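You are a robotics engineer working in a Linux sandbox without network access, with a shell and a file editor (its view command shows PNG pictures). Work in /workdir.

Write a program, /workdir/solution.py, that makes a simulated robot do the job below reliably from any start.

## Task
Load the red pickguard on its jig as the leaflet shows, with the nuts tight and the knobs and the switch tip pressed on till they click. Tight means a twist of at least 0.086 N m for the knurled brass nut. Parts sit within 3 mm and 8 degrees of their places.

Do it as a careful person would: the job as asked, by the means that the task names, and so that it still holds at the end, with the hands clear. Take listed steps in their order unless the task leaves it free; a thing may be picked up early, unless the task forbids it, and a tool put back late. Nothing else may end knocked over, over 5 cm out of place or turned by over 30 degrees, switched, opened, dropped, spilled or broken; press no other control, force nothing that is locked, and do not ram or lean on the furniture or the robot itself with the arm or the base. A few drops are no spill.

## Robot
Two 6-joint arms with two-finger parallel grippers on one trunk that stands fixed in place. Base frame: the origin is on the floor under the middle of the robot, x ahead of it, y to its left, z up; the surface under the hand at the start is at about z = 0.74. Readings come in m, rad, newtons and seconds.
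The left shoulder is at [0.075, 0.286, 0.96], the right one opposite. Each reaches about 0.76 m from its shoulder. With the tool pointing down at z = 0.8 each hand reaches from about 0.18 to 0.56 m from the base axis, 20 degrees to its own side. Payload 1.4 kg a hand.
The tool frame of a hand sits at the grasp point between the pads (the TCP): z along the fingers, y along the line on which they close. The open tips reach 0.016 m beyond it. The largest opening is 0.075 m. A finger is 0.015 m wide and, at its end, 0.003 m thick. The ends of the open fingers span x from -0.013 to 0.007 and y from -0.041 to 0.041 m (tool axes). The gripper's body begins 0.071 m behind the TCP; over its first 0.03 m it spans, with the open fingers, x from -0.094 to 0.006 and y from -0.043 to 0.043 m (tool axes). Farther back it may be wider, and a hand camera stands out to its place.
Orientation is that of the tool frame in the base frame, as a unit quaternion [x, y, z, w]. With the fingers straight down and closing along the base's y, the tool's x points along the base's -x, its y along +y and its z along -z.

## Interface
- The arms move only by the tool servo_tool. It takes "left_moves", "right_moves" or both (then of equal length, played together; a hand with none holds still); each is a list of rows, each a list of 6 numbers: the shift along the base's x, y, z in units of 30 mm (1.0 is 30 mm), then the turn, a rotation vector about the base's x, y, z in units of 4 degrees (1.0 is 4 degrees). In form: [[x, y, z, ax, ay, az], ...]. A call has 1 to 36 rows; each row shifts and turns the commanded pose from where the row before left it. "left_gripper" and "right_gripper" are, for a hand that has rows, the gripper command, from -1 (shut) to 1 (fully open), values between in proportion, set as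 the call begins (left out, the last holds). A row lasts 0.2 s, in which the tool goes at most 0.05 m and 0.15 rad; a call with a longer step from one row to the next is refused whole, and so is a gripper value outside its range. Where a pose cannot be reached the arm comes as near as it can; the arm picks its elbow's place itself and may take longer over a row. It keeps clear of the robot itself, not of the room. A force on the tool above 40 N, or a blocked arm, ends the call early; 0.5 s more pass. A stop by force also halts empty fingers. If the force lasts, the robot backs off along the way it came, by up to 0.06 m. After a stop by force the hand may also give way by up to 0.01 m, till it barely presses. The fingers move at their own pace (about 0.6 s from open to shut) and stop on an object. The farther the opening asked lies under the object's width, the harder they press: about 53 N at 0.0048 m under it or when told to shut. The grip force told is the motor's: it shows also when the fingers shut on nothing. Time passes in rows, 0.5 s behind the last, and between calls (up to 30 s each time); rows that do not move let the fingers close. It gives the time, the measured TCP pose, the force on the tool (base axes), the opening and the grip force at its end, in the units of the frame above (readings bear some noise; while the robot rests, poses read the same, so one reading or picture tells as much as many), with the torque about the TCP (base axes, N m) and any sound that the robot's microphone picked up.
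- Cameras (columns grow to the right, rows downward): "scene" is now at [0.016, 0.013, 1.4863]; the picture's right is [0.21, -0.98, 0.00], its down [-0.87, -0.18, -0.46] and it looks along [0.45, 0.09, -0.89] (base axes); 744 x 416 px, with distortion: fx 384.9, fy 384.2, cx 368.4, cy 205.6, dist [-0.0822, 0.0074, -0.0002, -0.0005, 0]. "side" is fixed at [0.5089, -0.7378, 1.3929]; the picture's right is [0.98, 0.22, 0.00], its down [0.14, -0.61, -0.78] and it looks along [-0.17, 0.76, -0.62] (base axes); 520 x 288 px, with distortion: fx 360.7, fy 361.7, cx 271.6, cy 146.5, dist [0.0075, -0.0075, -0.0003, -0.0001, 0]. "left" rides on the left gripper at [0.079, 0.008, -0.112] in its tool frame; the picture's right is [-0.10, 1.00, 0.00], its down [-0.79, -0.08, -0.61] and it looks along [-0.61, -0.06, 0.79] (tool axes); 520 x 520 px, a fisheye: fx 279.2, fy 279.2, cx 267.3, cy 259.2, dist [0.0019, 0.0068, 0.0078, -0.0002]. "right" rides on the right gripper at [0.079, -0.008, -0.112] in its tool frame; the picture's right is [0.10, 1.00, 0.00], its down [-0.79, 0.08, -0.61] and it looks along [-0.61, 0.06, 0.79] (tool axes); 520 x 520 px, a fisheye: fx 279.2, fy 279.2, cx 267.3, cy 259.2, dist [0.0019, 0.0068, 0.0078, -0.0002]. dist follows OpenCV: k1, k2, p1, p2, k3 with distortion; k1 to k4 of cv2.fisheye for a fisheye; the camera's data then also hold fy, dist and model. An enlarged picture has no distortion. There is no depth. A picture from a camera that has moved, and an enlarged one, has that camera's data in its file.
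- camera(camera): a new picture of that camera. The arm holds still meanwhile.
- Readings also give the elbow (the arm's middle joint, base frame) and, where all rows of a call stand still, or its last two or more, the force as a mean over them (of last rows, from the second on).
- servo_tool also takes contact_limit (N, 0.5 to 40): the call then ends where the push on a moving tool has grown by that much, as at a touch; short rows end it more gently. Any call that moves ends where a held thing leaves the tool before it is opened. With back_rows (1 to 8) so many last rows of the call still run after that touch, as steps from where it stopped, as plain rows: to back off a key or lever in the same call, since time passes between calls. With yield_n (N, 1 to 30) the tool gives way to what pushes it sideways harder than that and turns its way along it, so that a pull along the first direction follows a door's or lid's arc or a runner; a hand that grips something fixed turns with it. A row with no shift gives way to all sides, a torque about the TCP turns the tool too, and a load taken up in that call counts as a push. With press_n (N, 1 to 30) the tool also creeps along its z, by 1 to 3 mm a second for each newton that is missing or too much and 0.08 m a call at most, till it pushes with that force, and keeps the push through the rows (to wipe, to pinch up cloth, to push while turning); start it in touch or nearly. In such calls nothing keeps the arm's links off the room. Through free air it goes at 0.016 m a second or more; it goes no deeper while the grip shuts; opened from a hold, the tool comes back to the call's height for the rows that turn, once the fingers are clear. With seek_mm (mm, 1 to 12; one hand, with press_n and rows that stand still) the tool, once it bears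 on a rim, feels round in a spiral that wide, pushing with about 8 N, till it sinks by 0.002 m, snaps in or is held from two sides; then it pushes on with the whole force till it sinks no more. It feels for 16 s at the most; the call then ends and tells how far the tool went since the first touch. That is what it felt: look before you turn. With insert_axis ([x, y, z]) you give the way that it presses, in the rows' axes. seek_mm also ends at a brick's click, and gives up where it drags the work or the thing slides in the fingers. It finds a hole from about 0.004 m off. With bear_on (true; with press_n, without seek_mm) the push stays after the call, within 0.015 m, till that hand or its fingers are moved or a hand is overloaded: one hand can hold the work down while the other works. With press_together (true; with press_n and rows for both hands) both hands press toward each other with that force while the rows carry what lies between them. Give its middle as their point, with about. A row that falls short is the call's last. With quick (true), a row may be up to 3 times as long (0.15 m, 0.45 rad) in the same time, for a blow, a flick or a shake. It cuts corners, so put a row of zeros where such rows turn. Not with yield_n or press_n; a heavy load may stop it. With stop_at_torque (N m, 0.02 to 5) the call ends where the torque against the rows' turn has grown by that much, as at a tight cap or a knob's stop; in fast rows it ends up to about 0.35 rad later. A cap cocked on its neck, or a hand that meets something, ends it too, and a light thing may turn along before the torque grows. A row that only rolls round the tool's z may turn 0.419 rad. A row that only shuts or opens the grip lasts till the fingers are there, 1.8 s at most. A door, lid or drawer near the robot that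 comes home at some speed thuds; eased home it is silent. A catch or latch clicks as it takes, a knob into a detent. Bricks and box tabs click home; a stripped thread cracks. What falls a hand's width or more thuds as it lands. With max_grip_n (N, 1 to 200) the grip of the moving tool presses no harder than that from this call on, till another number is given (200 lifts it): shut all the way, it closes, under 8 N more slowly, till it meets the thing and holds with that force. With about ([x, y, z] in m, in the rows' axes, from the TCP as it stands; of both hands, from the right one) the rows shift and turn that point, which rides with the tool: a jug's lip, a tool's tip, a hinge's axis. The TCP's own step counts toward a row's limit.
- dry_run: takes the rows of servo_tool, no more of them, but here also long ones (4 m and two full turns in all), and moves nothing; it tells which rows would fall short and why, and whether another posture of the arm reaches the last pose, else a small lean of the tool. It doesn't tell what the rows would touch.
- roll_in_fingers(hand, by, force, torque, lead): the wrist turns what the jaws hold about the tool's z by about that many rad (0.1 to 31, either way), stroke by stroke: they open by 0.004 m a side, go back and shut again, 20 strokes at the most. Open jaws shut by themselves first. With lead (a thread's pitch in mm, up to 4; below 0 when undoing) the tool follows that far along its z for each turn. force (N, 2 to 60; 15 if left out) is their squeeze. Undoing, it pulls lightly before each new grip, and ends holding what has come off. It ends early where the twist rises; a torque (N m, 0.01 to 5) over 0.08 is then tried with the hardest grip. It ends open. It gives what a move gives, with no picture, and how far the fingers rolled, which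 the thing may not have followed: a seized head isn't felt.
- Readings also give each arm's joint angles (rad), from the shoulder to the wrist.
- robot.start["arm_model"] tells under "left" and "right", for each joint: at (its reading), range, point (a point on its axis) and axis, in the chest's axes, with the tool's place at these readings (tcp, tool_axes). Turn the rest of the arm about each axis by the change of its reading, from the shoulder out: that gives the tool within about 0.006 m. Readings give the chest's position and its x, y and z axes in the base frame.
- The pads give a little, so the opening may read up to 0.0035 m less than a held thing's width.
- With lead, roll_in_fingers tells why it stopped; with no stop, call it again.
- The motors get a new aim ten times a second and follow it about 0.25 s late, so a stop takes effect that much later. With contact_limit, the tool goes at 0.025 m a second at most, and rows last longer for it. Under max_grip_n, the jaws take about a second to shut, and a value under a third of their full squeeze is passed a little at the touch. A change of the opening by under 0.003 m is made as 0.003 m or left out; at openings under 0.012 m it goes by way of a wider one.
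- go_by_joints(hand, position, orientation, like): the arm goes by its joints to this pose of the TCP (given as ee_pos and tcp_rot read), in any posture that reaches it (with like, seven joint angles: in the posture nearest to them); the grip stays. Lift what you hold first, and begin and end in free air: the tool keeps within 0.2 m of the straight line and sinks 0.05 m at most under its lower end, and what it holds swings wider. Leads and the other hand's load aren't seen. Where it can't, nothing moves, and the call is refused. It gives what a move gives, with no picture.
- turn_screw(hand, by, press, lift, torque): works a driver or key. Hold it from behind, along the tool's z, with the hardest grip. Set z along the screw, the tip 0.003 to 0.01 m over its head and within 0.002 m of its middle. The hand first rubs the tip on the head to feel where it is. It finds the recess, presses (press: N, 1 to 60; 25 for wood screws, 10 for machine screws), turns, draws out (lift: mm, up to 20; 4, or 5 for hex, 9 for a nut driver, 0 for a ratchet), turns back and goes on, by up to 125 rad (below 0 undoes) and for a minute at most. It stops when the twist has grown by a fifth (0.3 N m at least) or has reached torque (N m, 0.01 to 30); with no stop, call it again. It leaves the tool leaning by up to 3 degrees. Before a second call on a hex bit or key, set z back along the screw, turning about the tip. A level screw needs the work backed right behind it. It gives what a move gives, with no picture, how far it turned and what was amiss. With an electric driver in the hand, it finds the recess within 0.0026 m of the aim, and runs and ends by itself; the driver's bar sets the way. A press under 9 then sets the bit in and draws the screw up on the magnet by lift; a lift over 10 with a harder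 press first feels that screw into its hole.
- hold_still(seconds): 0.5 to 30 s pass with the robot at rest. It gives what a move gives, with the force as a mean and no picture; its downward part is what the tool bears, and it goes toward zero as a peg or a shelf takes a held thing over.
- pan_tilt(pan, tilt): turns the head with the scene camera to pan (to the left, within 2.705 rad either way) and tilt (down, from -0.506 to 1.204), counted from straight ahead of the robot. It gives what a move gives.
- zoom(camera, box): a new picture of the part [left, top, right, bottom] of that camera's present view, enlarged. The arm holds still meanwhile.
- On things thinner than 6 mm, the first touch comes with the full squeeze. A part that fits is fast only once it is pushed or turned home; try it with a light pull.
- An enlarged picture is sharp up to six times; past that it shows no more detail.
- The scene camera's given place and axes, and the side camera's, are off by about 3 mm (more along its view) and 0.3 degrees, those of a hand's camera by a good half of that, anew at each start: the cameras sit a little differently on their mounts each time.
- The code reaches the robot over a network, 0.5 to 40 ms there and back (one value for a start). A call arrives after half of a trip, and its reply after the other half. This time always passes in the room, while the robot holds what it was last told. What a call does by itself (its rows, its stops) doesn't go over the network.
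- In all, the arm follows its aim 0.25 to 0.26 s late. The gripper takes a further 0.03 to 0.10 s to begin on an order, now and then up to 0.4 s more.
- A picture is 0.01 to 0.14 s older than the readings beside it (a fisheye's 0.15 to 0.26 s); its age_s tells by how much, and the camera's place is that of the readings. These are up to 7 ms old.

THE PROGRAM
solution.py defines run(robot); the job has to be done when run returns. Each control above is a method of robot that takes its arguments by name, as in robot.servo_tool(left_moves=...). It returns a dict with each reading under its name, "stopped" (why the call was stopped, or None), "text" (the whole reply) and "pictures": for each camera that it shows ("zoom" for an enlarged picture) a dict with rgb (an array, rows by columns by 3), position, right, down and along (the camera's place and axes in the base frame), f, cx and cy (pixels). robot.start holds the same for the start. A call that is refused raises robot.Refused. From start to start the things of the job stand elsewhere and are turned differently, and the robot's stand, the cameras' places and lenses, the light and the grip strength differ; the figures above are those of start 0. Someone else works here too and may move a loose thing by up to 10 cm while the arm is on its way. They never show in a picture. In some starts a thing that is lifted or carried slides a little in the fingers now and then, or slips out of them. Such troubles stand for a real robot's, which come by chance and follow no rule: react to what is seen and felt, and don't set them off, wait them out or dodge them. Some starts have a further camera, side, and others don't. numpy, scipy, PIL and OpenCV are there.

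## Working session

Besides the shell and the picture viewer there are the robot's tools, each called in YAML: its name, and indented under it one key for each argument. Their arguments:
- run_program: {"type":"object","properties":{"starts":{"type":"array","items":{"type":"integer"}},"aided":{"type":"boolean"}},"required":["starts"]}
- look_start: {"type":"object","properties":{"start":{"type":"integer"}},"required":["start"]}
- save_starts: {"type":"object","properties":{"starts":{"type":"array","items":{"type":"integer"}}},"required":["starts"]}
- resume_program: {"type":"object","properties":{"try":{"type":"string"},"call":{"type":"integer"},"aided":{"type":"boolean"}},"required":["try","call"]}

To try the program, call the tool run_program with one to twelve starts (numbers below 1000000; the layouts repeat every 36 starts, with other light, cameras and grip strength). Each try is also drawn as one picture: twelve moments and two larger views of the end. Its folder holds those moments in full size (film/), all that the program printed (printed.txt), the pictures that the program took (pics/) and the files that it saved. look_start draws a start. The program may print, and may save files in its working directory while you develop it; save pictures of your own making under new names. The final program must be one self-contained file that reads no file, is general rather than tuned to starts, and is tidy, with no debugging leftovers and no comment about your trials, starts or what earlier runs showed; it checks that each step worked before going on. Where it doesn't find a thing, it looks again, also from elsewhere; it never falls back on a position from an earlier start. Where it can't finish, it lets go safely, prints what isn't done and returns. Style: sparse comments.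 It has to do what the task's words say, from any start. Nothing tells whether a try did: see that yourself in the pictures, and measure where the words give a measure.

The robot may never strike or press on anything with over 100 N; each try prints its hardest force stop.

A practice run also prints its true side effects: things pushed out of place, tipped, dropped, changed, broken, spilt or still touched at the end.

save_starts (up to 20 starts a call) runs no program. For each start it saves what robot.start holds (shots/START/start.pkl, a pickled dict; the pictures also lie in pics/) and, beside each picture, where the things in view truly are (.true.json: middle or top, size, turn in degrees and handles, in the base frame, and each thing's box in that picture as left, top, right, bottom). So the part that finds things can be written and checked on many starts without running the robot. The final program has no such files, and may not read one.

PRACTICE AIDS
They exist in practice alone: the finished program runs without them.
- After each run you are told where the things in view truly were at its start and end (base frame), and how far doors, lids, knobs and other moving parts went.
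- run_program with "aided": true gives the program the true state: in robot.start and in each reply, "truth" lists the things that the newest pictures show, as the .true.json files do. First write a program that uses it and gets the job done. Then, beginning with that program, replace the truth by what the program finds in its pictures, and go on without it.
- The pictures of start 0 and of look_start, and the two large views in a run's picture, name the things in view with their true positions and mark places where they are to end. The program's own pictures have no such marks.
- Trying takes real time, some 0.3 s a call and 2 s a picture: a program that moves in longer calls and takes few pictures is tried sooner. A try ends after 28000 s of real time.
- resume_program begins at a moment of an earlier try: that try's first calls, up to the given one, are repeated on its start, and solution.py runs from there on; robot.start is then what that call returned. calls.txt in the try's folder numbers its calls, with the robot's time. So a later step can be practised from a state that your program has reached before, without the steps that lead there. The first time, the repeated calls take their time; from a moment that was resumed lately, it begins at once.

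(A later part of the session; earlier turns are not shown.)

```bash
cd /workdir/dev; cat p6_arm.py p7_plan.py
```

```text
FULL_OPENING = 0.075
STIFFNESS = np.array([80.0, 80.0, 80.0, 10.0, 10.0, 10.0])
SLACK = np.array([2.3, 0.7, 0.3, 0.3, 1.0, 0.5]) * 1e-3
MOST_LEAD = np.array([4, 8, 6, 30, 30, 15]) * 1e-3
# Calibration: joint offsets, the root's displacement, the camera's displacement, sag for each N m.
MODEL_MEAN = np.r_[np.zeros(18), 0, 0.7, 0.7, 5, 20, 0] * 1e-3
MODEL_SIGMA = np.r_[30, 30, 30, 60, 60, 60, 10, 10, 10, 12, 12, 12, 2, 2, 2, 3.5, 3.5, 3.5, 0.1, 0.5, 0.7, 4, 15, 0.1] * 1e-3


class Failed(Exception):
    pass


def eased(q0, q1, side, step=0.035, turn=0.11):
    """Joint values along a straight way in joint space, slow at both ends."""
    probes = [fk(side, q0 + (q1 - q0) * s) for s in np.linspace(0, 1, 7)]
    gaps = np.array([difference(a, b) for a, b in zip(probes, probes[1:])])
    n = 6 * max(np.linalg.norm(gaps[:, :3], axis=1).max() / step, np.linalg.norm(gaps[:, 3:], axis=1).max() / turn)
    speeds = np.ones(int(np.ceil(n)) + 2)
    speeds[[0, -1]], speeds[-2] = 0.3, 0.7
    return [q0 + (q1 - q0) * s for s in np.cumsum(speeds) / speeds.sum()]


class Arm:
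    """One arm: its readings, where they put the hand in the workplace, and moves that allow for friction."""

    def __init__(self, robot, side):
        self.robot, self.side = robot, side
        self.model, self.drift = MODEL_MEAN.copy(), np.eye(4)
        self.play, self.bias, self.drag = np.zeros(6), np.zeros(6), np.zeros(6)
        self.q, self.heard, self.stop, self.wood = None, "", None, None
        self.read(robot.start)
        self.aim, self.rest, self.lost = fk(side, self.q), self.q, True
        self.opening, self.calm, self.lead = FULL_OPENING, True, np.zeros(6)

    def read(self, reply):
        j = np.array(reply[self.side + "_joint angles"])[[0, 1, 3, 4, 5, 6]] - [0, 0, 0, 0, PI / 2, 0]
        q = j * ([-1, 1, 1, 1, 1, 1] if self.side == "left" else [1, 1, 1, 1, -1, -1])
        T, J = fk(self.side, q), jacobian(self.side, q)
        turn = Rotation.from_quat(reply[self.side + "_tcp_rot"]).as_matrix() @ T[:3, :3].T
        miss = np.r_[reply[self.side + "_ee_pos"] - T[:3, 3], rotvec(turn)]
        spread = np.diag([0.01, 0.01, 0.01, 1.5, 1.5, 1.5])
        self.note(q + J.T @ np.linalg.solve(J @ J.T + spread, miss))
        self.width, self.twist = reply[self.side + "_width"], reply[self.side + "_moment"][2]
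        self.heard += reply.get("heard") or ""
        return reply

    def note(self, q):
        if self.q is not None:
            self.play = np.clip(self.play + q - self.q, -SLACK, SLACK)
        self.q = q

    def true_pose(self, q, play, model):
        bent = q - play + model[:6] + model[18:] * gravity_torque(self.side, q)
        return self.root(model) @ fk(self.side, bent)

    def root(self, model):
        return self.drift @ pose(ARM_ROOT[self.side]) @ nudge(model[6:12]) @ pose(-ARM_ROOT[self.side])

    def tool(self, q=None):
        return self.true_pose(self.q if q is None else q, self.play, self.model)

    def rough_joints(self, T):
        return ik(self.side, inv(self.root(self.model)) @ T) - self.model[:6] - self.model[18:] * [0, 9, 5, 0.5, 0, 0]

    def joints(self, T):
        q = ik(self.side, inv(self.root(self.model)) @ T) - self.model[:6]
        if not np.isfinite(q).all():
            raise Failed("a pose is out of reach")
        q = q - self.model[18:] * gravity_torque(self.side, q)
        return q + np.clip(self.play + q - self.q, -SLACK, SLACK)

    def friction(self, q):
        load = np.abs(gravity_torque(self.side, q))
        return np.array([3.0, 1.3 * load[1], 8.0, 3.5 + 5 * load[3], 5.0, 5.0]) * 1e-3 + self.drag

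    def resync(self):
        """Makes the commanded pose known again, and takes off any push."""
        self.aim, self.lost = fk(self.side, self.q + self.bias), False
        self.read(self.robot.go_by_joints(hand=self.side, position=self.aim[:3, 3].tolist(),
                                          orientation=Rotation.from_matrix(self.aim[:3, :3]).as_quat().tolist()))
        self.rest = self.q

    def rows(self, aims):
        rows = []
        for q in aims:
            T = fk(self.side, np.clip(q, JOINT_LOW + 0.002, JOINT_HIGH - 0.002))
            row = np.r_[(T[:3, 3] - self.aim[:3, 3]) / 0.03, rotvec(T[:3, :3] @ self.aim[:3, :3].T) / np.radians(4)]
            parts = int(max(norm(row[:3]) / 1.6, norm(row[3:]) / 2.1)) + 1
            rows += [(row.round(9) / parts).tolist()] * parts
            self.aim = T
        return rows

    def send(self, aims, still=0, **options):
        """Plays joint aims; tells whether all of them ran."""
        if self.lost:
            self.resync()
        rows, self.calm = self.rows(aims) + [[0.0] * 6] * still, still > 1 or not aims
        for i in range(0, len(rows), 36):
            reply = self.read(self.robot.servo_tool(**{self.side + "_moves": rows[i:i + 36]}, **options))
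            self.stop = reply["stopped"]
            if self.stop or any("out of reach" in key for key in reply):
                self.lost = True
                return False
        return True

    def follow(self, path, push=None, still=0, **options):
        """Goes through these joint values, each joint led by its friction; push adds a force row by row."""
        if self.lost:
            self.resync()
        aims, before, start = [], self.q, self.q
        for i, q in enumerate(path):
            way = np.clip((q - before) / 0.0006, -1, 1) * (np.abs(path[-1] - start) + 4 * np.abs(q - before) > 0.002)
            aims.append(q + way * self.friction(q) + self.bias + (0 if push is None else push[i]))
            before = q
        for q in path[:-1]:
            self.note(q)
        done = self.send(aims, still, **options)
        self.rest, self.lead = self.q, np.zeros(6)
        if done and push is None and still > 1:
            self.learn(aims[-1], way, 0.08)
        return done

    def learn(self, aim, way, rate):
        miss = np.clip(aim - self.q - way * self.friction(self.q) - self.bias, -0.008, 0.008) * (np.abs(way) == 1)
        self.bias = np.clip(self.bias + rate * miss, -0.02, 0.02)
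        self.drag = np.clip(self.drag + rate * miss * way, -0.002, 0.008)

    def step(self, change, gain=0.45):
        """One small move of some joints, led further the longer they fall short; the others rest amid their friction."""
        way, before = np.sign(change), self.q
        self.send([np.where(way, self.q, self.rest) + change + way * 0.9 * self.friction(self.q) + self.bias + self.lead])
        self.rest = np.where(way, self.q, self.rest)
        short = np.abs(way) * np.clip(change - (self.q - before), -0.006, 0.006)
        self.lead = np.clip(self.lead + gain * short, -MOST_LEAD, MOST_LEAD)

    def line(self, T, step=0.012):
        A = self.tool()
        shift, turn = T[:3, 3] - A[:3, 3], rotvec(T[:3, :3] @ A[:3, :3].T)
        speeds = np.ones(int(max(norm(shift) / step, norm(turn) / 0.08)) + 2)
        speeds[-1] = 0.4
        return [self.joints(pose(A[:3, 3] + s * shift, rot(s * turn) @ A[:3, :3])) for s in np.cumsum(speeds) / speeds.sum()]

    def move(self, T, step=0.012, **options):
        if not self.follow(self.line(T, step), **options) or norm((self.tool() - T)[:3, 3]) > 0.012:
            raise Failed("the %s arm was stopped" % self.side)

    def settle(self, goal, hold=np.eye(4), within=0.001, reach=0.02, rise=0.0, tries=6):
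        """Small steps of shoulder and wrist till a frame held by the hand is at goal; gives what is left.

        reach weighs the heading. With rise, it stops that high, where the shoulder alone would carry it on to goal."""
        for attempt in range(tries + 1):
            P, J = self.tool() @ hold, jacobian(self.side, self.q, hold[:3, 3])
            miss = np.r_[goal[:3, 3] - P[:3, 3], rotvec(goal[:3, :3] @ P[:3, :3].T)[2] * (reach > 0)]
            slope = J[:2, 1] / J[2, 1] * (rise > 0)
            miss[:3] -= np.r_[slope * miss[2], -rise]
            error = max(norm(miss[:2]), abs(miss[3]) * reach)
            level = abs(miss[2]) < max(0.4 * rise, within)
            if (level and error < within) or attempt == tries:
                return error
            J = np.vstack([J[:2] - np.outer(slope, J[2]), J[2], J[5]])
            joints, aims = ([3, 4, 5], [0, 1, 3]) if level else ([1, 3, 4, 5], [0, 1, 2, 3])
            change = np.zeros(6)
            change[joints] = np.linalg.solve(J[np.ix_(aims, joints)], miss[aims])
            self.step(change * (np.abs(change) * [0, 0.5, 0, 0.25, 0.18, reach] > 0.5 * within))

    def feel(self, goal, hold, reach, sink, tries=12):
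        """Lowers a held frame lightly onto goal's level and slides it toward goal; tells whether it sank in."""
        for _ in range(tries):
            P, J = self.tool() @ hold, jacobian(self.side, self.q, hold[:3, 3])
            miss = np.r_[goal[:3, 3] - P[:3, 3], rotvec(goal[:3, :3] @ P[:3, :3].T)[2] * (reach > 0)]
            if miss[2] > sink:
                return True
            miss[:2] -= J[:2, 1] / J[2, 1] * min(miss[2], 0)
            change = np.zeros(6)
            change[3:] = np.linalg.solve(J[[0, 1, 5], 3:], miss[[0, 1, 3]])
            change *= np.abs(change) * [0, 0, 0, 0.25, 0.18, reach] > 0.00015
            change[1] = (miss[2] - sink - 0.001) / J[2, 1]
            self.step(change, 0.9)
        return goal[2, 3] - (self.tool() @ hold)[2, 3] > sink

    def bear(self, path, forces, point, still=0):
        """Follows a path while a point of the tool pushes down with these forces."""
        forces = np.broadcast_to(forces, len(path))
        return self.follow(path, [jacobian(self.side, q, point)[2] * -f / STIFFNESS for q, f in zip(path, forces)], still)

    def swing(self, T, axis, angle, force=0.0, step=0.14):
        """Turns the tool from pose T about a vertical axis while it bears down; tells whether it got there."""
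        speeds = np.ones(int(abs(angle) / step) + 1 + (abs(angle) > 0.5))
        speeds[[0, -1]] = 0.6
        path = [self.joints(turned(T, a, axis)) for a in angle * np.cumsum(speeds) / speeds.sum()]
        return self.bear(path, force, apply(inv(T), axis))

    def steady_twist(self):
        twists = [self.twist]
        for _ in range(3):
            self.send([], still=1)
            twists.append(self.twist)
        return np.mean(twists)

    def grip_options(self, opening):
        self.opening = float(np.clip(opening, 0, FULL_OPENING))
        return {self.side + "_gripper": 2 * self.opening / FULL_OPENING - 1}

    def grip(self, opening, **options):
        self.send([], still=1, **self.grip_options(opening), **options)

    def picture(self, point, radius):
        """An enlarged picture of a ball round a point, with the camera's true pose."""
        if not self.calm:
            self.send([], still=1)
        lens = self.lens()
        local = apply(inv(lens.T), point)
        half = float(np.clip(lens.f[0] * np.arctan2(radius, norm(local)), 42, 200))
        u, v = np.clip(lens.pixels(local), half, lens.w - half)
        reply = self.robot.zoom(camera=self.side, box=[u - half, v - half, u + half, v + half])
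        if self.side + "_ee_pos" in reply:
            self.read(reply)
        view = View(reply["pictures"]["zoom"])
        view.arm, view.mount, view.width = self, inv(fk(self.side, self.q)) @ view.T, self.width
        view.q, view.play = self.q, self.play
        self.place_view(view)
        return view

    def mount_error(self, model):
        return pose(CAMERA_PLACE) @ nudge(model[12:18]) @ pose(-CAMERA_PLACE)

    def place_view(self, view):
        view.tool = self.true_pose(view.q, view.play, self.model)
        view.T = view.tool @ self.mount_error(self.model) @ view.mount

    def lens(self, tool=None):
        view = View(self.robot.start["pictures"][self.side])
        first = pose(self.robot.start[self.side + "_ee_pos"],
                     Rotation.from_quat(self.robot.start[self.side + "_tcp_rot"]).as_matrix())
        view.T = (self.tool() if tool is None else tool) @ self.mount_error(self.model) @ inv(first) @ view.T
        return view

    def calibrate(self, sightings):
        """Fits the model to pictures: each gives a known pose as seen from the camera, and how sure that is."""
        def misses(model):
            out = [(model - MODEL_MEAN) / MODEL_SIGMA]
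            for view, seen, anchor, weight in sightings:
                camera = self.true_pose(view.q, view.play, model) @ self.mount_error(model) @ view.mount
                out.append(weight @ difference(camera @ seen, anchor))
            return np.concatenate(out)

        self.model = least_squares(misses, self.model, x_scale=MODEL_SIGMA, loss="soft_l1", f_scale=2.0, max_nfev=8).x
        return float(np.sqrt(np.mean(misses(self.model) ** 2)))


CAMERA_PLACE = np.array([0.079, 0.0, -0.112])


CELL = 0.001
MAP_LOW, MAP_SIZE = np.array([0.0, -0.75]), (1000, 1600)
SLAB_LOW, SLAB_HIGH = np.array([-0.3, -0.435, 0.798]), np.array([0.163, 0.435, 0.863])
HAND_FAR = np.linalg.norm(HAND[:, [0, 2]] - [2, 16], axis=1) * MM
LEANS = np.radians([-40, -30, -22, -12, 0, 12, 22, 32, 42, 50, 55, 59])
HOVER = 0.028


def map_cells(xy):
    return np.round((np.asarray(xy)[..., :2] - MAP_LOW) / CELL).astype(np.int32)


class Relief:
    """The heights of all that stands on the table, and copies of them that are widened by some mm."""

    def __init__(self, ground, things):
        self.heights = ground.copy()
        for thing in things:
            for solid in thing.shape.solids:
                corners = apply(thing.pose, solid.corners)
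                cells = map_cells(corners)
                low = np.clip(cells.min(0), 0, MAP_SIZE)
                patch = self.heights[low[0]:cells[:, 0].max() + 1, low[1]:cells[:, 1].max() + 1]
                if patch.size:
                    mask = cv2.fillConvexPoly(np.zeros(patch.shape, np.uint8), cv2.convexHull((cells - low)[:, ::-1].astype(np.int32)), 1)
                    patch[mask > 0] = np.maximum(patch[mask > 0], corners[:, 2].max())
        self.widened = {}

    def height(self, pts, spread):
        if spread not in self.widened:
            self.widened[spread] = cv2.dilate(self.heights, cv2.getStructuringElement(cv2.MORPH_ELLIPSE, (2 * spread + 1,) * 2))
        cells = np.clip(map_cells(pts), 0, np.array(MAP_SIZE) - 1)
        return self.widened[spread][cells[..., 0], cells[..., 1]]

    def room(self, tools, opening, spread=2):
        """How far each of these hands could sink before it comes too near to anything."""
        pts = hand_in(tools, opening)
        near = HAND_FAR < 0.045
        gaps = [pts[:, part, 2] - self.height(pts[:, part], s) - 0.05 * np.maximum(HAND_FAR[part] - 0.012, 0)
                for part, s in ((near, spread), (~near, spread + 6))]
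        return np.minimum(gaps[0].min(1), gaps[1].min(1))


def hand_in(tools, opening):
    pts = np.einsum("nij,pj->npi", tools[:, :3, :3], HAND[:, :3] * MM) + tools[:, None, :3, 3]
    return pts + (np.reshape(opening, (-1, 1)) * HAND[:, 3])[..., None] * tools[:, None, :3, 1]


def body_gap(arm, tools, opening):
    """Distance from the robot's own platform, shoulder and upper arm, by the worse of the true pose and the read one."""
    def from_line(pts, a, b):
        along = np.clip(((pts - a) * (b - a)).sum(-1) / ((b - a) ** 2).sum(-1), 0, 1)
        return np.linalg.norm(pts - a - along[..., None] * (b - a), axis=-1)

    def gaps_of(poses, q, openings):
        pts, root = hand_in(poses, openings), ARM_ROOT[arm.side]
        outside = np.maximum(SLAB_LOW - pts, pts - SLAB_HIGH)
        slab = np.linalg.norm(np.maximum(outside, 0), axis=-1) + np.minimum(outside.max(-1), 0)
        ahead = np.c_[np.cos(q[:, 0]), np.sin(q[:, 0]), np.zeros(len(q))][:, None]
        shoulder, lean = root + 0.02 * ahead, q[:, 1, None, None]
        elbow = shoulder + UPPER * (np.sin(lean) * ahead + np.cos(lean) * [0, 0, 1])
        limbs = np.minimum(from_line(pts, root - [0, 0, 0.1], root - [0, 0, 0.04]) - 0.052, from_line(pts, shoulder, elbow) - 0.046)
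        return np.minimum(slab, limbs).min(1)

    opening, gaps = np.broadcast_to(opening, len(tools)), np.full(len(tools), 0.1)
    q, near = np.nan_to_num(arm.rough_joints(tools)), np.flatnonzero(tools[:, 0, 3] < 0.38)
    gaps[near] = gaps_of(tools[near], q[near], opening[near])
    near = np.flatnonzero((gaps > 0) & (gaps < 0.035))
    if len(near):
        gaps[near] = np.minimum(gaps[near], gaps_of(np.array([fk(arm.side, row) for row in q[near]]), q[near], opening[near]))
    return gaps


HOME = np.array([0, 0.2, 1.55, 1.2, 0, 0])
PARKED = {"left": np.array([1.9, 0.2, 1.55, 1.39, 0, 0]), "right": np.array([-1.9, 0.2, 1.55, 1.39, 0, 0])}


def finger_pose(point, direction, lean):
    """The tool's pose with its lowest corner at point's height and the fingertips' middle over point."""
    R = rot_y(-lean) @ DOWN
    side = np.c_[FINGER_SIDE[:, 0], np.zeros(len(FINGER_SIDE)), FINGER_SIDE[:, 1]] @ R.T
    rim = np.vstack([np.linspace(side[i - 1], side[i], 60) for i in range(3)])
    tip = rim[rim[:, 2] < rim[:, 2].min() + 3.5]
    turn = rot_z(direction - PI / 2)
    return pose(point - turn @ [(tip[:, 0].min() + tip[:, 0].max()) / 2, 0, tip[:, 2].min()] * MM, turn @ R)


Grasps = namedtuple("Grasps", "poses widths costs")


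def grasps_of(kind, awkward):
    """Tool poses in the axes of a part."""
    rows = []
    for grip in kind.grips:
        for direction, place, lean in product(np.radians(grip.directions), grip.places, LEANS):
            cost = grip.cost + 0.01 * norm(np.subtract(place, grip.places[0])) + 0.6 * (lean - 0.1) ** 2
            far_out = not -0.53 < lean < 0.88
            if awkward or (grip.cost < 1 and not far_out):
                rows.append((finger_pose(np.r_[place, grip.tips] * MM, direction, lean), grip.width * MM, cost + 0.7 * far_out))
    return Grasps(*map(np.array, zip(*rows)))


def gape(width):
    return np.minimum(width + 0.014, FULL_OPENING)


def ease(arm, tools, openings, relief, rise=HOVER):
    """The cost of bringing the hand down to each of these poses; infinite where it can't be done."""
    shape = tools.shape[:-2]
    tools, opening = tools.reshape(-1, 4, 4), np.broadcast_to(openings, shape).ravel()
    above = pose((0, 0, rise)) @ tools
    margin = np.minimum(joint_margin(arm.rough_joints(tools)), joint_margin(arm.rough_joints(above)))
    cost = np.full(len(tools), np.inf)
    for chunk in np.array_split(np.flatnonzero(margin > 0.035), 1 + len(tools) // 4000):
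        chunk = chunk[relief.room(tools[chunk], opening[chunk]) > -0.0005]
        gap = np.minimum(body_gap(arm, tools[chunk], opening[chunk]), body_gap(arm, above[chunk], opening[chunk]))
        tight = relief.room(tools[chunk], opening[chunk], 6) < -0.0005
        cost[chunk] = (np.where(gap > 0.005, 0, np.inf) + 40 * np.maximum(0.02 - gap, 0) + 0.6 * tight
                       + 5 * np.maximum(0.2 - margin[chunk], 0))
    return cost.reshape(shape)


Leg = namedtuple("Leg", "arm grasp width cost goal final")


def plan_legs(arms, grasps, start, goals, spots, relief, last=None, depth=3):
    """The cheapest first carry on the way from start to one of the goals, by way of spots on the table.

    last(arm, grasps) gives an extra cost for each goal and grasp of the final carry."""
    def costs(poses):
        return np.array([ease(arm, poses[:, None] @ grasps.poses, gape(grasps.widths), relief) for arm in arms])

    at_start = costs(start[None])[:, 0]
    if not np.isfinite(at_start).any():
        return None
    useful = np.isfinite(at_start).any(0) | (grasps.costs < 1.2)
    at_start, grasps = at_start[:, useful], Grasps(*(column[useful] for column in grasps))
    at_goal = costs(goals) + (np.array([last(arm, grasps) for arm in arms]) if last else 0)
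    finish = at_goal.min(1) + grasps.costs + grasps.costs ** 2
    direct = at_start + finish
    a, g = np.unravel_index(direct.argmin(), direct.shape)
    best = (direct[a, g], Leg(arms[a], *(column[g] for column in grasps), goals[at_goal[a, :, g].argmin()], True))
    if best[0] > 1.0 and len(spots):
        at_spot = costs(spots) + 0.5 * grasps.costs
        remaining = (at_spot + finish[:, None]).min((0, 2))
        for _ in range(depth - 2):
            onward = (at_spot + remaining[:, None]).min(1)
            remaining = np.minimum(remaining, 1.2 + (at_spot + onward[:, None]).min((0, 2)))
        total = 1.2 + at_start[:, None] + at_spot + remaining[:, None]
        a, s, g = np.unravel_index(total.argmin(), total.shape)
        if total[a, s, g] < best[0]:
            best = (total[a, s, g], Leg(arms[a], *(column[g] for column in grasps), spots[s], False))
    return best[1] if np.isfinite(best[0]) else None


def random_tools(n, most_lean):
    tools = np.tile(np.eye(4), (n, 1, 1))
    angles = np.random.default_rng(1).uniform([-PI, 0, -PI], [PI, most_lean, PI], (n, 3))
    tools[:, :3, :3] = Rotation.from_euler("ZYZ", angles).as_matrix() @ DOWN
    return tools


def slides(arms, thing, relief, edge):
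    """The shifts that keep a part on the bench and clear of the rest, each with the cost of grasping it there."""
    T, grasps = thing.pose, grasps_of(thing.kind, False)
    outline, lengths = apply(T, thing.shape.edges[::3, :3]), np.arange(0, 0.09, 0.005)
    for way in raised(ring(1, 24), 0):
        crowd = (np.abs(relief.height(outline + lengths[:, None, None] * way, 3) - relief.height(T[:3, 3], 0)) > 0.002).mean(1)
        inside = T[0, 3] + lengths * way[0] > min(edge + 0.05, T[0, 3]) - 0.001
        free = np.cumprod(inside & (crowd <= np.minimum.accumulate(crowd) + 0.02)).sum()
        for length in lengths[4:free:3]:
            end = shifted(T, length * way)
            tools = np.array([turned(end, a, end[:3, 3]) for a in (-0.3, 0, 0.3)])[:, None] @ grasps.poses
            grasping = np.min([ease(arm, tools, gape(grasps.widths), relief) + grasps.costs for arm in arms], (0, 2))
            far = min(norm((end[:3, 3] - ARM_ROOT[arm.side])[:2]) for arm in arms)
            yield np.minimum(grasping, 3).mean() + 8 * max(far - 0.56, 0) + 3 * length, length * way


def hooks(arm, thing, own, way):
    """Poses of the shut hand, sunk in behind a part; how deep each catches it, and how far off its middle."""
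    tools, rng = random_tools(60000, 1.3), np.random.default_rng(3)
    corners, side = apply(thing.pose, thing.shape.corners), np.cross([0, 0, 1], way)
    aside = rng.uniform(-0.4, 0.4, len(tools)) * np.ptp(corners @ side)
    behind = rng.uniform(-0.6, 1, len(tools)) * (np.ptp(corners @ way) / 2 + 0.016)
    tools[:, :3, 3] = thing.centre() + np.outer(aside, side) - np.outer(behind, way) - tools[:, :3, :3] @ FINGERTIP
    keep = np.flatnonzero(joint_margin(arm.rough_joints(tools)) > 0)[:5000]
    tools, aside = tools[keep], aside[keep]
    tools[:, 2, 3] -= np.minimum(own.room(tools, 0, 1), own.room(pose(0.002 * way) @ tools, 0, 1)) - 0.0005
    depth = -own.room(pose(0.012 * way) @ tools, 0, 1)
    return tools[depth > 0.001], depth[depth > 0.001], np.abs(aside[depth > 0.001])


def plan_slide(arms, thing, relief, edge):
    """The arm, the pose in which its shut fingers catch behind a part, how deep, and the shift that brings it within reach."""
    own, options = Relief(np.full_like(relief.heights, apply(thing.pose, thing.shape.corners)[:, 2].min()), [thing]), []
    for rank, (cost, shift) in enumerate(sorted(slides(arms, thing, relief, edge), key=lambda option: option[0])[:40]):
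        if options and rank > 7:
            break
        for arm in arms:
            tools, depth, aside = hooks(arm, thing, own, unit(shift))
            along_way = np.array([pose(s * shift) for s in (0, 0.5, 1.1)])[:, None] @ tools
            costs = cost + ease(arm, along_way, 0.0, relief).max(0) + 0.004 / depth + 50 * aside + tools[:, 2, 2]
            if np.isfinite(costs).any():
                options.append((costs.min(), arm, tools[costs.argmin()], depth[costs.argmin()], shift))
    if not options:
        raise Failed("the %s is out of reach" % thing.name)
    return min(options, key=lambda option: option[0])[1:]


def longest_stroke(arms, axis, opening, relief, near):
    """The arm, first pose and angle of the longest clockwise turn of the fingertips about a point."""
    angles, options = np.arange(0, -4 * PI, -0.07), []
    for lean in np.radians([0, 12, 22, 32, 42]):
        first = finger_pose(axis, 0.0, lean)
        tools = np.array([turned(first, a, axis) for a in angles])
        for arm in arms:
            free = np.isfinite(ease(arm, tools, opening, relief, 0.006)) & (joint_margin(arm.rough_joints(tools)) > 0.07)
            for start, end in np.flatnonzero(np.diff(np.r_[0, free, 0])).reshape(-1, 2):
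                angle = angles[start] - angles[end - 1]
                options.append((angle - 1.5 * lean + 0.4 * (arm is near), arm, tools[start], angle))
    if not options or max(option[3] for option in options) < 0.8:
        raise Failed("no hand can turn the nut")
    return max(options, key=lambda option: option[0])[1:]


def route(arm, goal, relief, opening, load=None):
    """Joint values from where the arm is to goal, over whatever stands between; load is points in the tool's axes."""
    def lifted(q, rise, pulls=(0.0, 0.3, -0.5, 0.8)):
        T = arm.tool(q)
        inward = unit(np.r_[ARM_ROOT[arm.side][:2] - T[:2, 3], 0])
        for pull in pulls:
            raised_q = arm.rough_joints(shifted(T, rise * (inward * pull + [0, 0, 1]))) - arm.rough_joints(T) + q
            if joint_margin(raised_q) > 0.02 and body_gap(arm, arm.tool(raised_q)[None], opening)[0] > 0.005:
                return raised_q
        return q

    def spare(a, b):
        tools = np.array([arm.tool(a + (b - a) * s) for s in np.linspace(0, 1, int(np.abs(b - a).max() / 0.025) + 2)])
        near_end = np.linalg.norm(tools[:, None, :2, 3] - ends, axis=-1).min(1) < 0.012
        room = 2 * body_gap(arm, tools, opening).min()
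        for part, spread in ((tools[near_end], 1), (tools[~near_end], 8)):
            room = min(room, relief.room(part, opening, spread).min(initial=1))
            if load is not None:
                pts = np.einsum("nij,pj->npi", part[:, :3, :3], load) + part[:, None, :3, 3]
                room = min(room, (pts[..., 2] - relief.height(pts, spread)).min(initial=1))
        return room

    def ways():
        for rise in (0, 0.012, 0.025, 0.045, 0.07, 0.1, 0.14):
            yield [lifted(arm.q, rise), lifted(goal, rise)]
        for rise, pulls in ((0.025, (0, 0.3, -0.5)), (0.07, (0, 0.3, -0.5)), (0.14, (0, 0.3, -0.5)), (0.05, (1.5, 0)), (0.1, (1, 0))):
            a, b = lifted(arm.q, rise, pulls), lifted(goal, rise, pulls)
            middle = np.r_[(a[0] + b[0]) / 2, HOME[1:4] + [0.15, 0, -0.2], (a[4:] + b[4:]) / 2]
            yield from ([a, b], [a, middle, b], [a, np.r_[a[0], middle[1:4], a[4:]], np.r_[b[0], middle[1:4], b[4:]], b])

    ends, best = np.array([arm.tool()[:2, 3], arm.tool(goal)[:2, 3]]), (-np.inf, None)
    given = min(spare(arm.q, arm.q), spare(goal, goal))
    for way in ways():
        room = min(spare(a, b) for a, b in zip(way, way[1:]))
        if room > best[0] + 0.001 and min(spare(arm.q, way[0]), spare(way[-1], goal)) > min(given, 0.004) - 0.002:
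            best = (room, way)
        if best[0] > 0.012:
            break
    if best[0] < 0:
        raise Failed("there is no clear way for the %s arm" % arm.side)
    stops = [arm.q] + best[1] + [goal]
    return [q for a, b in zip(stops, stops[1:]) if np.abs(b - a).max() > 1e-4 for q in eased(a, b, arm.side)] or [goal]
```

```bash
cd /workdir/dev; cat p4_things.py p5_find.py p5_g_detect.py
```

```text
TABLE, JIG_TOP = 0.74, 0.77
POLES = (np.arange(6) - 2.5) * 10.4
COIL_SPOTS = [(82, 34, 90), (22, 34, 90), (-38, 34, 80)]
POT_SPOTS = [(-38, -39, -90), (-83, -49, -90), (-118, -75, -90)]
SWITCH_SPOT = (14, -58, 40)
PEGS = [(116, 78), (120, -46), (-30, -84), (-70, 88)]
GUARD_FACE = np.array([
    [136.8, 87.7], [80.5, 99.3], [-85.7, 99.3], [-85.7, 75.8], [-64, 75.8], [-64, -7.2], [-108.8, -7.2],
    [-138.2, -38.6], [-138.2, -100.5], [24.5, -100.5], [74.6, -62.4], [136.8, -62.4], [136.8, -30.2],
    [119.4, 4.8], [107.1, 4.8], [107.1, 63.9], [136.8, 63.9]])


def jig_shape():
    marks = [mark(box(296, 220), 0, 1, 6.0), mark(rectangle(-127, -113, 11.3, 86.6), 0, 0, 5.0)]
    marks += [mark(placed(tapered(42.5, 11, 27.1, 4.3), *spot), 0, -1, 3.0) for spot in COIL_SPOTS]
    for spot in POT_SPOTS:
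        marks += [mark(placed(ring(12.9, 12)[2:11], *spot), 0, -1, 3.0, closed=False),
                  mark(placed(rectangle(10, 19, -9.5, 9.5), *spot), 0, -1, 3.0, closed=False)]
    marks += [mark(placed(box(40.9, 13), *SWITCH_SPOT), 0, -1, 3.0)] + [mark(ring(7, 16, peg), 5) for peg in PEGS]
    return Shape([], marks, bulk=[prism(box(296, 220), -30, 0)] + [prism(ring(7, 12, peg), 0, 5) for peg in PEGS])


def guard_shape():
    marks = [mark(GUARD_FACE, 2.3, -1, 4.0), mark(placed(box(30, 4.4), *SWITCH_SPOT), 2.3)]
    marks += [mark(placed(stadium(71.8, 19.6, 6), *spot), 2.3, 0, 3.0) for spot in COIL_SPOTS]
    marks += [mark(ring(5.1, 12, spot[:2]), 2.3) for spot in POT_SPOTS]
    pieces = [[0, 1, 2, 3, 16], [4, 5, 14, 15], [5, 6, 7, 8, 9, 10], [5, 10, 11, 12, 13]]
    return Shape([], marks, bulk=[prism(GUARD_FACE[piece], 0, 2.3) for piece in pieces])


def leaflet_shape():
    face = np.array([[0, -211, 0], [153, -211, 261], [153, 211, 261], [0, 211, 0]], float)
    normal = unit(np.array([-261, 0, 153.0]))
    rim = [row for a, b in zip(face, np.roll(face, -1, 0)) for row in line_samples(a, b, 8.0, 1, normal, normal, 1)]
    depths = (0, 4, 10, 18, 28, 40, 60, 90, 120, 153)
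    slices = [[[x, y, z] for x in pair for y in (-211, 211) for z in (-1, x * 261 / 153)] for pair in zip(depths, depths[1:])]
    return Shape([], [np.array(rim)], bulk=slices + [prism(rectangle(153, 200, -211, 211), 0, 261)])


def lying(kind, tilt, period, grips):
    R = rot(np.radians(tilt))
    corners = kind.shape.corners @ R.T
    rest = pose(-np.r_[(corners.min(0) + corners.max(0))[:2] / 2, corners[:, 2].min()], R)
    return Kind("lying " + kind.name, kind.shape.moved(rest), period, kind.colour, grips, kind, rest)


def along(*places):
    return [(x, 0) for x in places]


def across(*places):
    return [(0, y) for y in places]


# A grip: directions of closing in degrees, width, height of the fingertips, and places on the part, in mm.
# From a cost of 1 on it only serves to fetch a part that can't be taken otherwise.
Grip = namedtuple("Grip", "directions width tips places cost", defaults=(along(0), 0.0))
# A kind's colour is in tones against the jig's wood.
# A part that lies is a kind of its own, which a quarter turn makes the upright one.
Kind = namedtuple("Kind", "name shape period colour grips upright rest", defaults=(None, (), None, None))
ROUND, ACROSS, LENGTHWISE = tuple(range(0, 360, 15)), (90, 270), (0, 180)
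ASKEW = (60, 75, 105, 120, 240, 255, 285, 300)
MIDDLE, ENDS = along(0, -10, 10), along(0, -10, 10, -18, 18, -25, 25)

JIG = Kind("jig", jig_shape(), 2 * PI)
LEAFLET = Kind("leaflet", leaflet_shape(), 2 * PI)
STAND = Kind("stand", Shape([prism(box(196, 118), -22, -0.5)], step=50), 2 * PI)
BAR = Kind("bar", Shape([prism(box(152, 28), 0, 14)], creases=False, step=4.0), PI)
SLAB = Shape([prism(rectangle(-200, 163, -435, 435), 798, 863)], step=500)
GUARD = Kind("pickguard", guard_shape(), 2 * PI, None, [Grip(ACROSS, 25.5, -3, ((-76.5, 87.5),))])
COIL = Kind("coil", Shape(
    [prism(tapered(42, 10.5, 27, 4.2), 0, 2.5), prism(stadium(64.8, 13.2), 2.5, 16.6), prism(stadium(65.3, 13.6), 16.6, 18)],
    [mark(ring(2.65, 10, (x, 0)), 18.7, 1) for x in POLES], creases=False),
    PI, (-1.1, -0.16, 0.07), [Grip(ACROSS, 14, 10, MIDDLE), Grip(LENGTHWISE, 65.6, 10, cost=0.3),
                              Grip(ACROSS, 14, 13.5, ENDS, 1.0), Grip(LENGTHWISE, 65.6, 13.5, cost=1.2),
                              Grip(ASKEW, 21, 13, ENDS, 2.0)])
COVER = Kind("cover", Shape(
    [loft((stadium(70.7, 18.6), 0), (stadium(70.7, 18.6), 17), (stadium(68.7, 16.6), 18.05))],
    [mark(ring(2.57, 10, (x, 0)), 18.05, -1) for x in POLES]),
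    PI, (-0.02, -0.16, 0.02), [Grip(ACROSS, 18.4, 8, MIDDLE), Grip(LENGTHWISE, 70.4, 8, cost=0.7),
                               Grip(ACROSS, 18.4, 12.5, ENDS, 1.0), Grip(LENGTHWISE, 70.4, 12.5, cost=1.5),
                               Grip(ASKEW, 26, 12, ENDS, 2.0)])
POT = Kind("pot", Shape(
    [lathe((11.8, 0), (11.8, 10.6)), lathe((11.7, 10.6), (11.7, 13.5)), prism(rectangle(6, 18.4, -9.4, 9.4), 8.3, 10.6),
     lathe((4.7, 13.5), (4.7, 21.6), n=16), lathe((2.9, 21.6), (2.9, 34.9), (2.2, 36), n=12)]),
    2 * PI, (-0.5, -0.14, 0.06), [Grip(ROUND, 9.5, 15), Grip(ROUND, 5.8, 25, cost=1.0)])
SWITCH = Kind("switch", Shape(
    [prism(box(39.7, 11.9), 4, 19.5), prism(box(39.7, 11.9), 19.5, 28.9), prism(box(49.9, 12), 28.9, 29.7),
     prism(box(6.7, 2), 29.7, 36.8), lathe((1.4, 36.8), (1.4, 45.1), (0.5, 45.7), n=10)], bulk=[prism(box(38, 10), 0, 4)]),
    PI, (-0.5, -0.29, 0.01), [Grip(ACROSS, 12, 24, MIDDLE), Grip(LENGTHWISE, 50, 25, cost=0.5),
                             Grip(ASKEW, 19, 24, along(0, -14, 14), 2.0)])
NUT = Kind("nut", Shape([lathe((7.5, 0), (7.5, 4.4), (7.0, 5))], [mark(ring(4.9, 16), 5), mark(ring(7.0, 28), 5)]),
           0, (-0.58, -0.17, 0.03), [Grip(ROUND, 15, 0.6)])
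KNOB = Kind("knob", Shape([lathe((9.5, 0), (9.5, 15.5), (8.25, 17.3), (4, 18.7))],
                          [mark(ring(9.5, 28), 15.5), mark(ring(8.25, 28), 17.3)]),
            0, (-0.23, -0.36, 0.05), [Grip(ROUND, 19, 4), Grip(ROUND, 19, 11, cost=1.0)])
TIP = Kind("switch tip", Shape([lathe((5.3, 0), (5.9, 0.7), (5.9, 13.9), (4.8, 15.7), (2.3, 16.9), n=20)], step=1.5, creases=False),
           0, (0.06, -0.16, 0.02), [Grip(ROUND, 11.8, 3)])
LYING_TIP = lying(TIP, (0, 90, 0), 2 * PI, [Grip(ACROSS, 11.8, 1, along(0, 2, 4, 6)), Grip(LENGTHWISE, 16.9, 1, cost=1.0),
                                              Grip(ROUND, 18.5, 1, cost=2.0)])
NUT_ON_EDGE = lying(NUT, (0, 90, 0), PI, [Grip(ACROSS, 15, 0.6, along(0, 4.4, 5))])
NUT_UPSIDE_DOWN = lying(NUT_ON_EDGE, (0, 90, 0), 0, [Grip(ACROSS, 15, 0.6, along(0, 1)), Grip(ROUND, 15, 0.6, cost=0.3)])._replace(shape=NUT.shape)
PARTS = (COIL, COVER, SWITCH, POT, KNOB, NUT, LYING_TIP, TIP)
FALLEN = (lying(COIL, (102, 0, 0), 2 * PI, [Grip(LENGTHWISE, 65.6, 3, across(-2, -4)), Grip(ACROSS, 19, 6, MIDDLE, 0.3)]),
          lying(COVER, (90, 0, 0), 2 * PI, [Grip(LENGTHWISE, 70.4, 3, across(0, -3)), Grip(ACROSS, 18, 8, MIDDLE, 0.3)]),
          lying(SWITCH, (90, 0, 0), 2 * PI, [Grip(LENGTHWISE, 39.7, 1, across(10, 13))]),
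          lying(KNOB, (0, 90, 0), 2 * PI, [Grip(ACROSS, 19, 3, along(0, 2, 4)), Grip(LENGTHWISE, 18.7, 4, cost=1.0)]),
          NUT_ON_EDGE)
SHINY = (POT.name, SWITCH.name, NUT.name, KNOB.name)
TOPS = {"jig": 0.0, "pickguard": 0.0023, "bar": 0.014}


def part_name(kind):
    return part_name(kind.upright) if kind.upright else kind.name


class Thing:
    def __init__(self, kind, T):
        self.name, self.seat = part_name(kind), None
        self.become(kind, T)

    def become(self, kind, T):
        self.kind, self.shape, self.pose = kind, kind.shape, T

    def centre(self):
        return apply(self.pose, self.shape.centre)

    def near(self, things, distance):
        return any(norm(thing.centre() - self.centre()) < distance for thing in things)


FINGER_SIDE = np.array([[7, 16], [-3, 16], [-55, -36], [-94, -48], [-94, -71], [7, -71]], float)


def finger_thickness(x, z):
    return np.interp(16 - z, [0, 25, 60, 87], [3, 8, 27, 27])


def finger_solid():
    inner = [[x, 0, z] for x, z in FINGER_SIDE[[0, 1, 2, 5]]] + [[-55, 0, -71]]
    return Solid(inner + [[7, 3, 16], [-3, 3, 16], [7, 30, -45], [-55, 22, -45], [7, 30, -71]])


FINGER = finger_solid()
PALM = Solid(prism(rectangle(-96, 8, -65, 65), -220, -64))


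def hand_hides(eye, pts, opening):
    """Which points, in the tool's axes, lie behind the fingers or the palm."""
    hidden = PALM.hides(eye, pts, 0.002)
    for flip in ([1, 1, 1], [1, -1, 1]):
        shift = [0, opening / 2, 0]
        hidden |= FINGER.hides(eye * flip - shift, pts * flip - shift, 0.0012)
    return hidden


def hand_points():
    """Points on the hand in mm, and for each how far it moves with the opening."""
    rim = np.vstack([np.linspace(a, b, n, endpoint=False) for a, b, n in zip(
        FINGER_SIDE, np.roll(FINGER_SIDE, -1, 0), (3, 9, 4, 2, 4, 1))] + [[[7, z] for z in (-45, -30, -15, -5, 3, 9, 13)]])
    fingers = [[x, s * y, z, s / 2] for x, z in rim for s in (1, -1) for y in (0, finger_thickness(x, z))]
    body = [[x, y, z, 0] for x in (-94, -60, -27, 6) for y in (-43, -15, 15, 43) for z in (-71, -101)]
    body += [[x, y, z, 0] for z, r in ((-125, 32), (-165, 42), (-205, 45)) for x, y in ring(r, 8, (-44, 0))]
    body += [[x, y, z, 0] for x in (64, 94) for y in (-22, 0, 22) for z in (-103, -133)] + [[35, 0, -115, 0]]
    return np.array(fingers + body, float)


HAND = hand_points()
FINGERTIP = np.array([0.002, 0.0, 0.016])


def out_of_view(view, pts, things):
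    """Which points lie behind these things or the hand."""
    eye, hidden = view.T[:3, 3], np.zeros(len(pts), bool)
    for thing in things:
        back = inv(thing.pose)
        hidden |= thing.shape.hides(apply(back, eye), apply(back, pts), -0.0003 if thing.kind is JIG else -0.00005)
    if view.tool is not None:
        back = inv(view.tool)
        hidden |= hand_hides(apply(back, eye), apply(back, pts), view.width)
    return hidden


def visible_edges(view, thing, T, others):
    """The thing's edge samples at pose T that neither the other things nor the hand hide."""
    edges = thing.shape.edges[thing.shape.shown(apply(inv(T), view.T[:3, 3]))]
    edges = edges[view.inside(view.project(apply(T, edges[:, :3])), -30)]
    return edges[~out_of_view(view, apply(T, edges[:, :3]), [other for other in others if other is not thing])]


def board_turn(view, pot, things, wood, span):
    """How far a pot is turned about its shaft, by the brown of its board; a hidden board keeps its heading."""
    grid = np.mgrid[-22:22:0.4, -22:22:0.4].reshape(2, -1).T
    grid = grid[np.abs(np.linalg.norm(grid, axis=1) - 17) < 4.5]
    pts = apply(pot.pose, raised(grid, 10.7) * MM)
    seen = ~out_of_view(view, pts, things) & view.inside(view.project(pts))
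    miss = (view.sample(view.project(pts[seen]), tones(view, 0.7)) - wood - (-0.6, 0.04, 0.09)) / (0.45, 0.12, 0.04)
    brown, (x, y) = np.exp(-0.5 * (miss ** 2).sum(1)) - 0.35, grid[seen].T
    turns = np.arange(-span, span, 0.01)
    scores = [brown[(np.abs(x * c + y * s - 12) < 6.2) & (np.abs(y * c - x * s) < 9.1)].sum() for c, s in zip(np.cos(turns), np.sin(turns))]
    return turns[np.argmax(scores - 8 * np.abs(turns))]


def carried(edges, T):
    return np.c_[apply(T, edges[:, :3]), edges[:, 3:6] @ T[:3, :3].T, edges[:, 6]]


def best_shift(view, poses, edges, reach, cell=3):
    """The best match of one of these poses, slid along its level by up to reach; with its score."""
    best = (-1.0, None)
    for T in poses:
        samples = edges(view, T)
        if len(samples) < 8:
            continue
        middle = apply(T, samples[:, :3].mean(0))
        span = int(reach * view.f[0] / norm(middle - view.T[:3, 3]) / cell) + 1
        scores = cv2.GaussianBlur(shift_scores(view, T, samples[::1 + len(samples) // 250], cell, span), (0, 0), 0.7)
        row, column = np.unravel_index(scores.argmax(), scores.shape)
        if scores[row, column] > best[0]:
            there = view.on_plane(view.project(middle) + cell * np.array([column - span, row - span]), middle[2])
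            best = (float(scores[row, column]), shifted(T, there - middle))
    return best


def turned(T, angle, about):
    return pose(about, rot_z(angle)) @ pose(-np.asarray(about)) @ T


def world_prior(T, shift, turn):
    """Stiffness in a pose's own axes for errors of these sizes along and about the base's."""
    R = np.kron(np.eye(2), T[:3, :3])
    return R.T @ np.diag(1 / np.r_[shift, turn] ** 2) @ R


def fit_thing(view, thing, others, sigma, reaches, start=None):
    start = thing.pose if start is None else start
    return fit_pose([view], lambda view, T: visible_edges(view, thing, T, others), start, start, sigma, reaches)


def silhouette(view, shape, T, corner=(0, 0), size=None):
    mask = np.zeros(size or (view.h, view.w), np.uint8)
    for solid in shape.solids:
        uv = np.clip(view.project(apply(T, solid.corners)) - corner, -2e4, 2e4)
        cv2.fillConvexPoly(mask, cv2.convexHull(np.round(uv * 8).astype(np.int32)), 1, shift=3)
    return mask


def widened(mask, cells):
    return cv2.dilate(mask, cv2.getStructuringElement(cv2.MORPH_ELLIPSE, (2 * cells + 1,) * 2))


def running_median(image, reach, axis):
    pad = [(reach * (k == axis),) * 2 for k in range(3)]
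    window = np.sort(np.lib.stride_tricks.sliding_window_view(np.pad(image, pad, constant_values=np.nan), 2 * reach + 1, axis))
    return np.nan_to_num(np.take_along_axis(window, np.isfinite(window).sum(-1, keepdims=True) // 2, -1)[..., 0], nan=9.0)


def standing_out(flat, bare):
    """From 0 to 1, how unlike the bench a pixel is, whose colour runs in stripes along or across it."""
    image = tones(flat, 0.7)
    bench, gaps = np.where(bare[..., None] > 0, image, np.nan), []
    for axis, sparse in enumerate((bench[::6], bench[:, ::6])):
        usual = cv2.resize(running_median(sparse, 15, axis), (flat.w, flat.h), interpolation=cv2.INTER_NEAREST)
        gaps.append(np.linalg.norm((image - usual) * np.float32([1, 1.5, 2]), axis=-1))
    return np.clip((np.minimum(*gaps) - 0.08) / 0.2, 0, 1) * bare


def window(image, centre, half):
    return cv2.getRectSubPix(image, (2 * half + 1,) * 2, tuple(map(float, centre)))


def match_kind(flat, odd, kind, level, uv, span):
    """The best pose for this kind near a pixel of the level picture, by its edges and by the patch that it covers."""
    best, point = (1.1, None), flat.on_plane(uv, level + kind.shape.centre[2])
    half = int(1.5 * kind.shape.radius / flat.cell) + 6
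    patch, tries = window(odd, uv, half + span), []
    for yaw in np.arange(0, kind.period or 0.01, min(0.003 / kind.shape.radius, 0.3)):
        T = flat_pose(*(point - rot_z(yaw) @ kind.shape.centre)[:2], level, yaw)
        inside = silhouette(flat, kind.shape, T, uv - half, (2 * half + 1,) * 2)
        round_it = widened(inside, 5) - widened(inside, 1)
        template = (inside / max(inside.sum(), 1) - round_it / max(round_it.sum(), 1)).astype(np.float32)
        tries.append((T, cv2.matchTemplate(patch, template, cv2.TM_CCORR)))
    enough = max(0.1, max(scores.max() for _, scores in tries) - 0.25)
    for T, scores in tries:
        if scores.max() > enough:
            samples = kind.shape.edges[kind.shape.shown(apply(inv(T), flat.T[:3, 3]))]
            scores += 2 * cv2.GaussianBlur(shift_scores(flat, T, samples[::1 + len(samples) // 120], 1, span), (0, 0), 0.6)
            row, column = np.unravel_index(scores.argmax(), scores.shape)
            if scores[row, column] > best[0]:
                there = flat.on_plane(uv + [column - span, row - span], point[2])
                best = (float(scores[row, column]), shifted(T, there - point))
    return best


def wood_tone(view, jig):
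    uv = view.project(apply(jig.pose, np.mgrid[-0.14:0.14:0.005, -0.1:0.1:0.005, 0:1].reshape(3, -1).T))
    return np.median(view.sample(uv[view.inside(uv)], tones(view, 0.7)), 0)


def colour_misfit(view, thing, wood):
    inner = cv2.erode(silhouette(view, thing.shape, thing.pose), np.ones((3, 3), np.uint8)) > 0
    if not inner.any():
        return np.inf
    miss = tones(view, 0.7)[inner].mean(0) - wood - thing.kind.colour
    spread = [0.5 if miss[0] > 0 and thing.name in SHINY else 0.2, 0.045 if thing.name == TIP.name else 0.12, 0.07]
    return float(((miss / spread) ** 2).sum())


def in_view(flat, view, things, level, support):
    """The pixels of a level picture that show the bench, or the top of a support, with nothing known in front."""
    hidden = silhouette(flat, SLAB, np.eye(4))
    for thing in things:
        if support is None or (thing is not support and apply(thing.pose, thing.shape.corners)[:, 2].max() > level):
            hidden |= silhouette(flat, thing.shape, thing.pose)
    if view.tool is not None:
        pts = flat.on_plane(np.stack(np.meshgrid(np.arange(0, flat.w, 4), np.arange(0, flat.h, 4)), -1), level)
        back = inv(view.tool)
        hand = hand_hides(apply(back, view.T[:3, 3]), apply(back, pts.reshape(-1, 3)), view.width).reshape(pts.shape[:2])
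        hidden |= widened(cv2.resize(hand.astype(np.uint8), (flat.w, flat.h)), 4)
    for outline in support.shape.marks[1:] if support else ():
        cv2.fillConvexPoly(hidden, cv2.convexHull(flat.project(apply(support.pose, outline[:, :3])).round().astype(np.int32)), 1)
    bare = (1 - widened(hidden, 2)) * flat.covered
    return bare if support is None else bare * silhouette(flat, support.shape, support.pose)


def find_parts(views, low, high, wanted, things, wood, support=None):
    """Looks in pictures from one place for the parts whose names are wanted, on the bench or on top of a support."""
    level = TABLE if support is None else support.pose[2, 3] + TOPS[support.name]
    flat = level_view(views, level, np.subtract(low, 0.03), np.add(high, 0.03), 0.001)
    odd = standing_out(flat, in_view(flat, views[0], things, level, support)).astype(np.float32)
    found = []

    @cache
    def rate(name, x, y, w, h, area):
        kind, uv = next(kind for kind in PARTS + FALLEN if kind.name == name), np.array([x + w // 2, y + h // 2])
        point = flat.on_plane(uv, level)
        if area < 0.5 * (kind.shape.radius / flat.cell) ** 2 or (point[:2] < low).any() or (point[:2] > high).any():
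            return 0.0, None
        score, T = match_kind(flat, odd, kind, level, uv, int(np.clip(max(w, h) / 2 - 500 * kind.shape.radius, 8, 60)))
        if T is None:
            return 0.0, None
        thing = Thing(kind, T)
        view = max(views, key=lambda view: np.minimum(view.project(point), [view.w, view.h] - view.project(point)).min())
        fit = fit_thing(view, thing, things, world_prior(T, [0.002, 0.002, 0.0001], [0.001, 0.001, 0.08]), (4, 3, 2.5))
        thing.pose = fit.pose
        return score + 2 * fit.support - 0.25 * max(0.0, colour_misfit(flat, thing, wood) - 2), thing

    def lacking(kind):
        return wanted.count(part_name(kind)) > sum(thing.name == part_name(kind) for thing in found)

    def best_match(kind):
        solid = cv2.morphologyEx((odd > 0.5).astype(np.uint8), cv2.MORPH_OPEN, np.ones((3, 3), np.uint8))
        patches = [tuple(patch) for patch in cv2.connectedComponentsWithStats(widened(solid, 2))[2][1:]]
        for patch in sorted(patches, key=lambda patch: -rate(kind.name, *patch)[0]):
            merit, thing = rate(kind.name, *patch)
            if merit < 2.3 or thing.near(found + [other for other in things if other.kind.colour], 0.01):
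                continue
            rivals = (rate(rival.name, *patch) for rival in PARTS if lacking(rival) and part_name(rival) != part_name(kind) and merit < 3.5)
            if not any(other > merit and norm(rival.centre() - thing.centre()) < 0.012 for other, rival in rivals):
                return thing

    for kind in PARTS * 2 + FALLEN:
        while lacking(kind) and (thing := best_match(kind)):
            found.append(thing)
            odd *= 1 - widened(silhouette(flat, thing.shape, thing.pose), 3)
    return found
```

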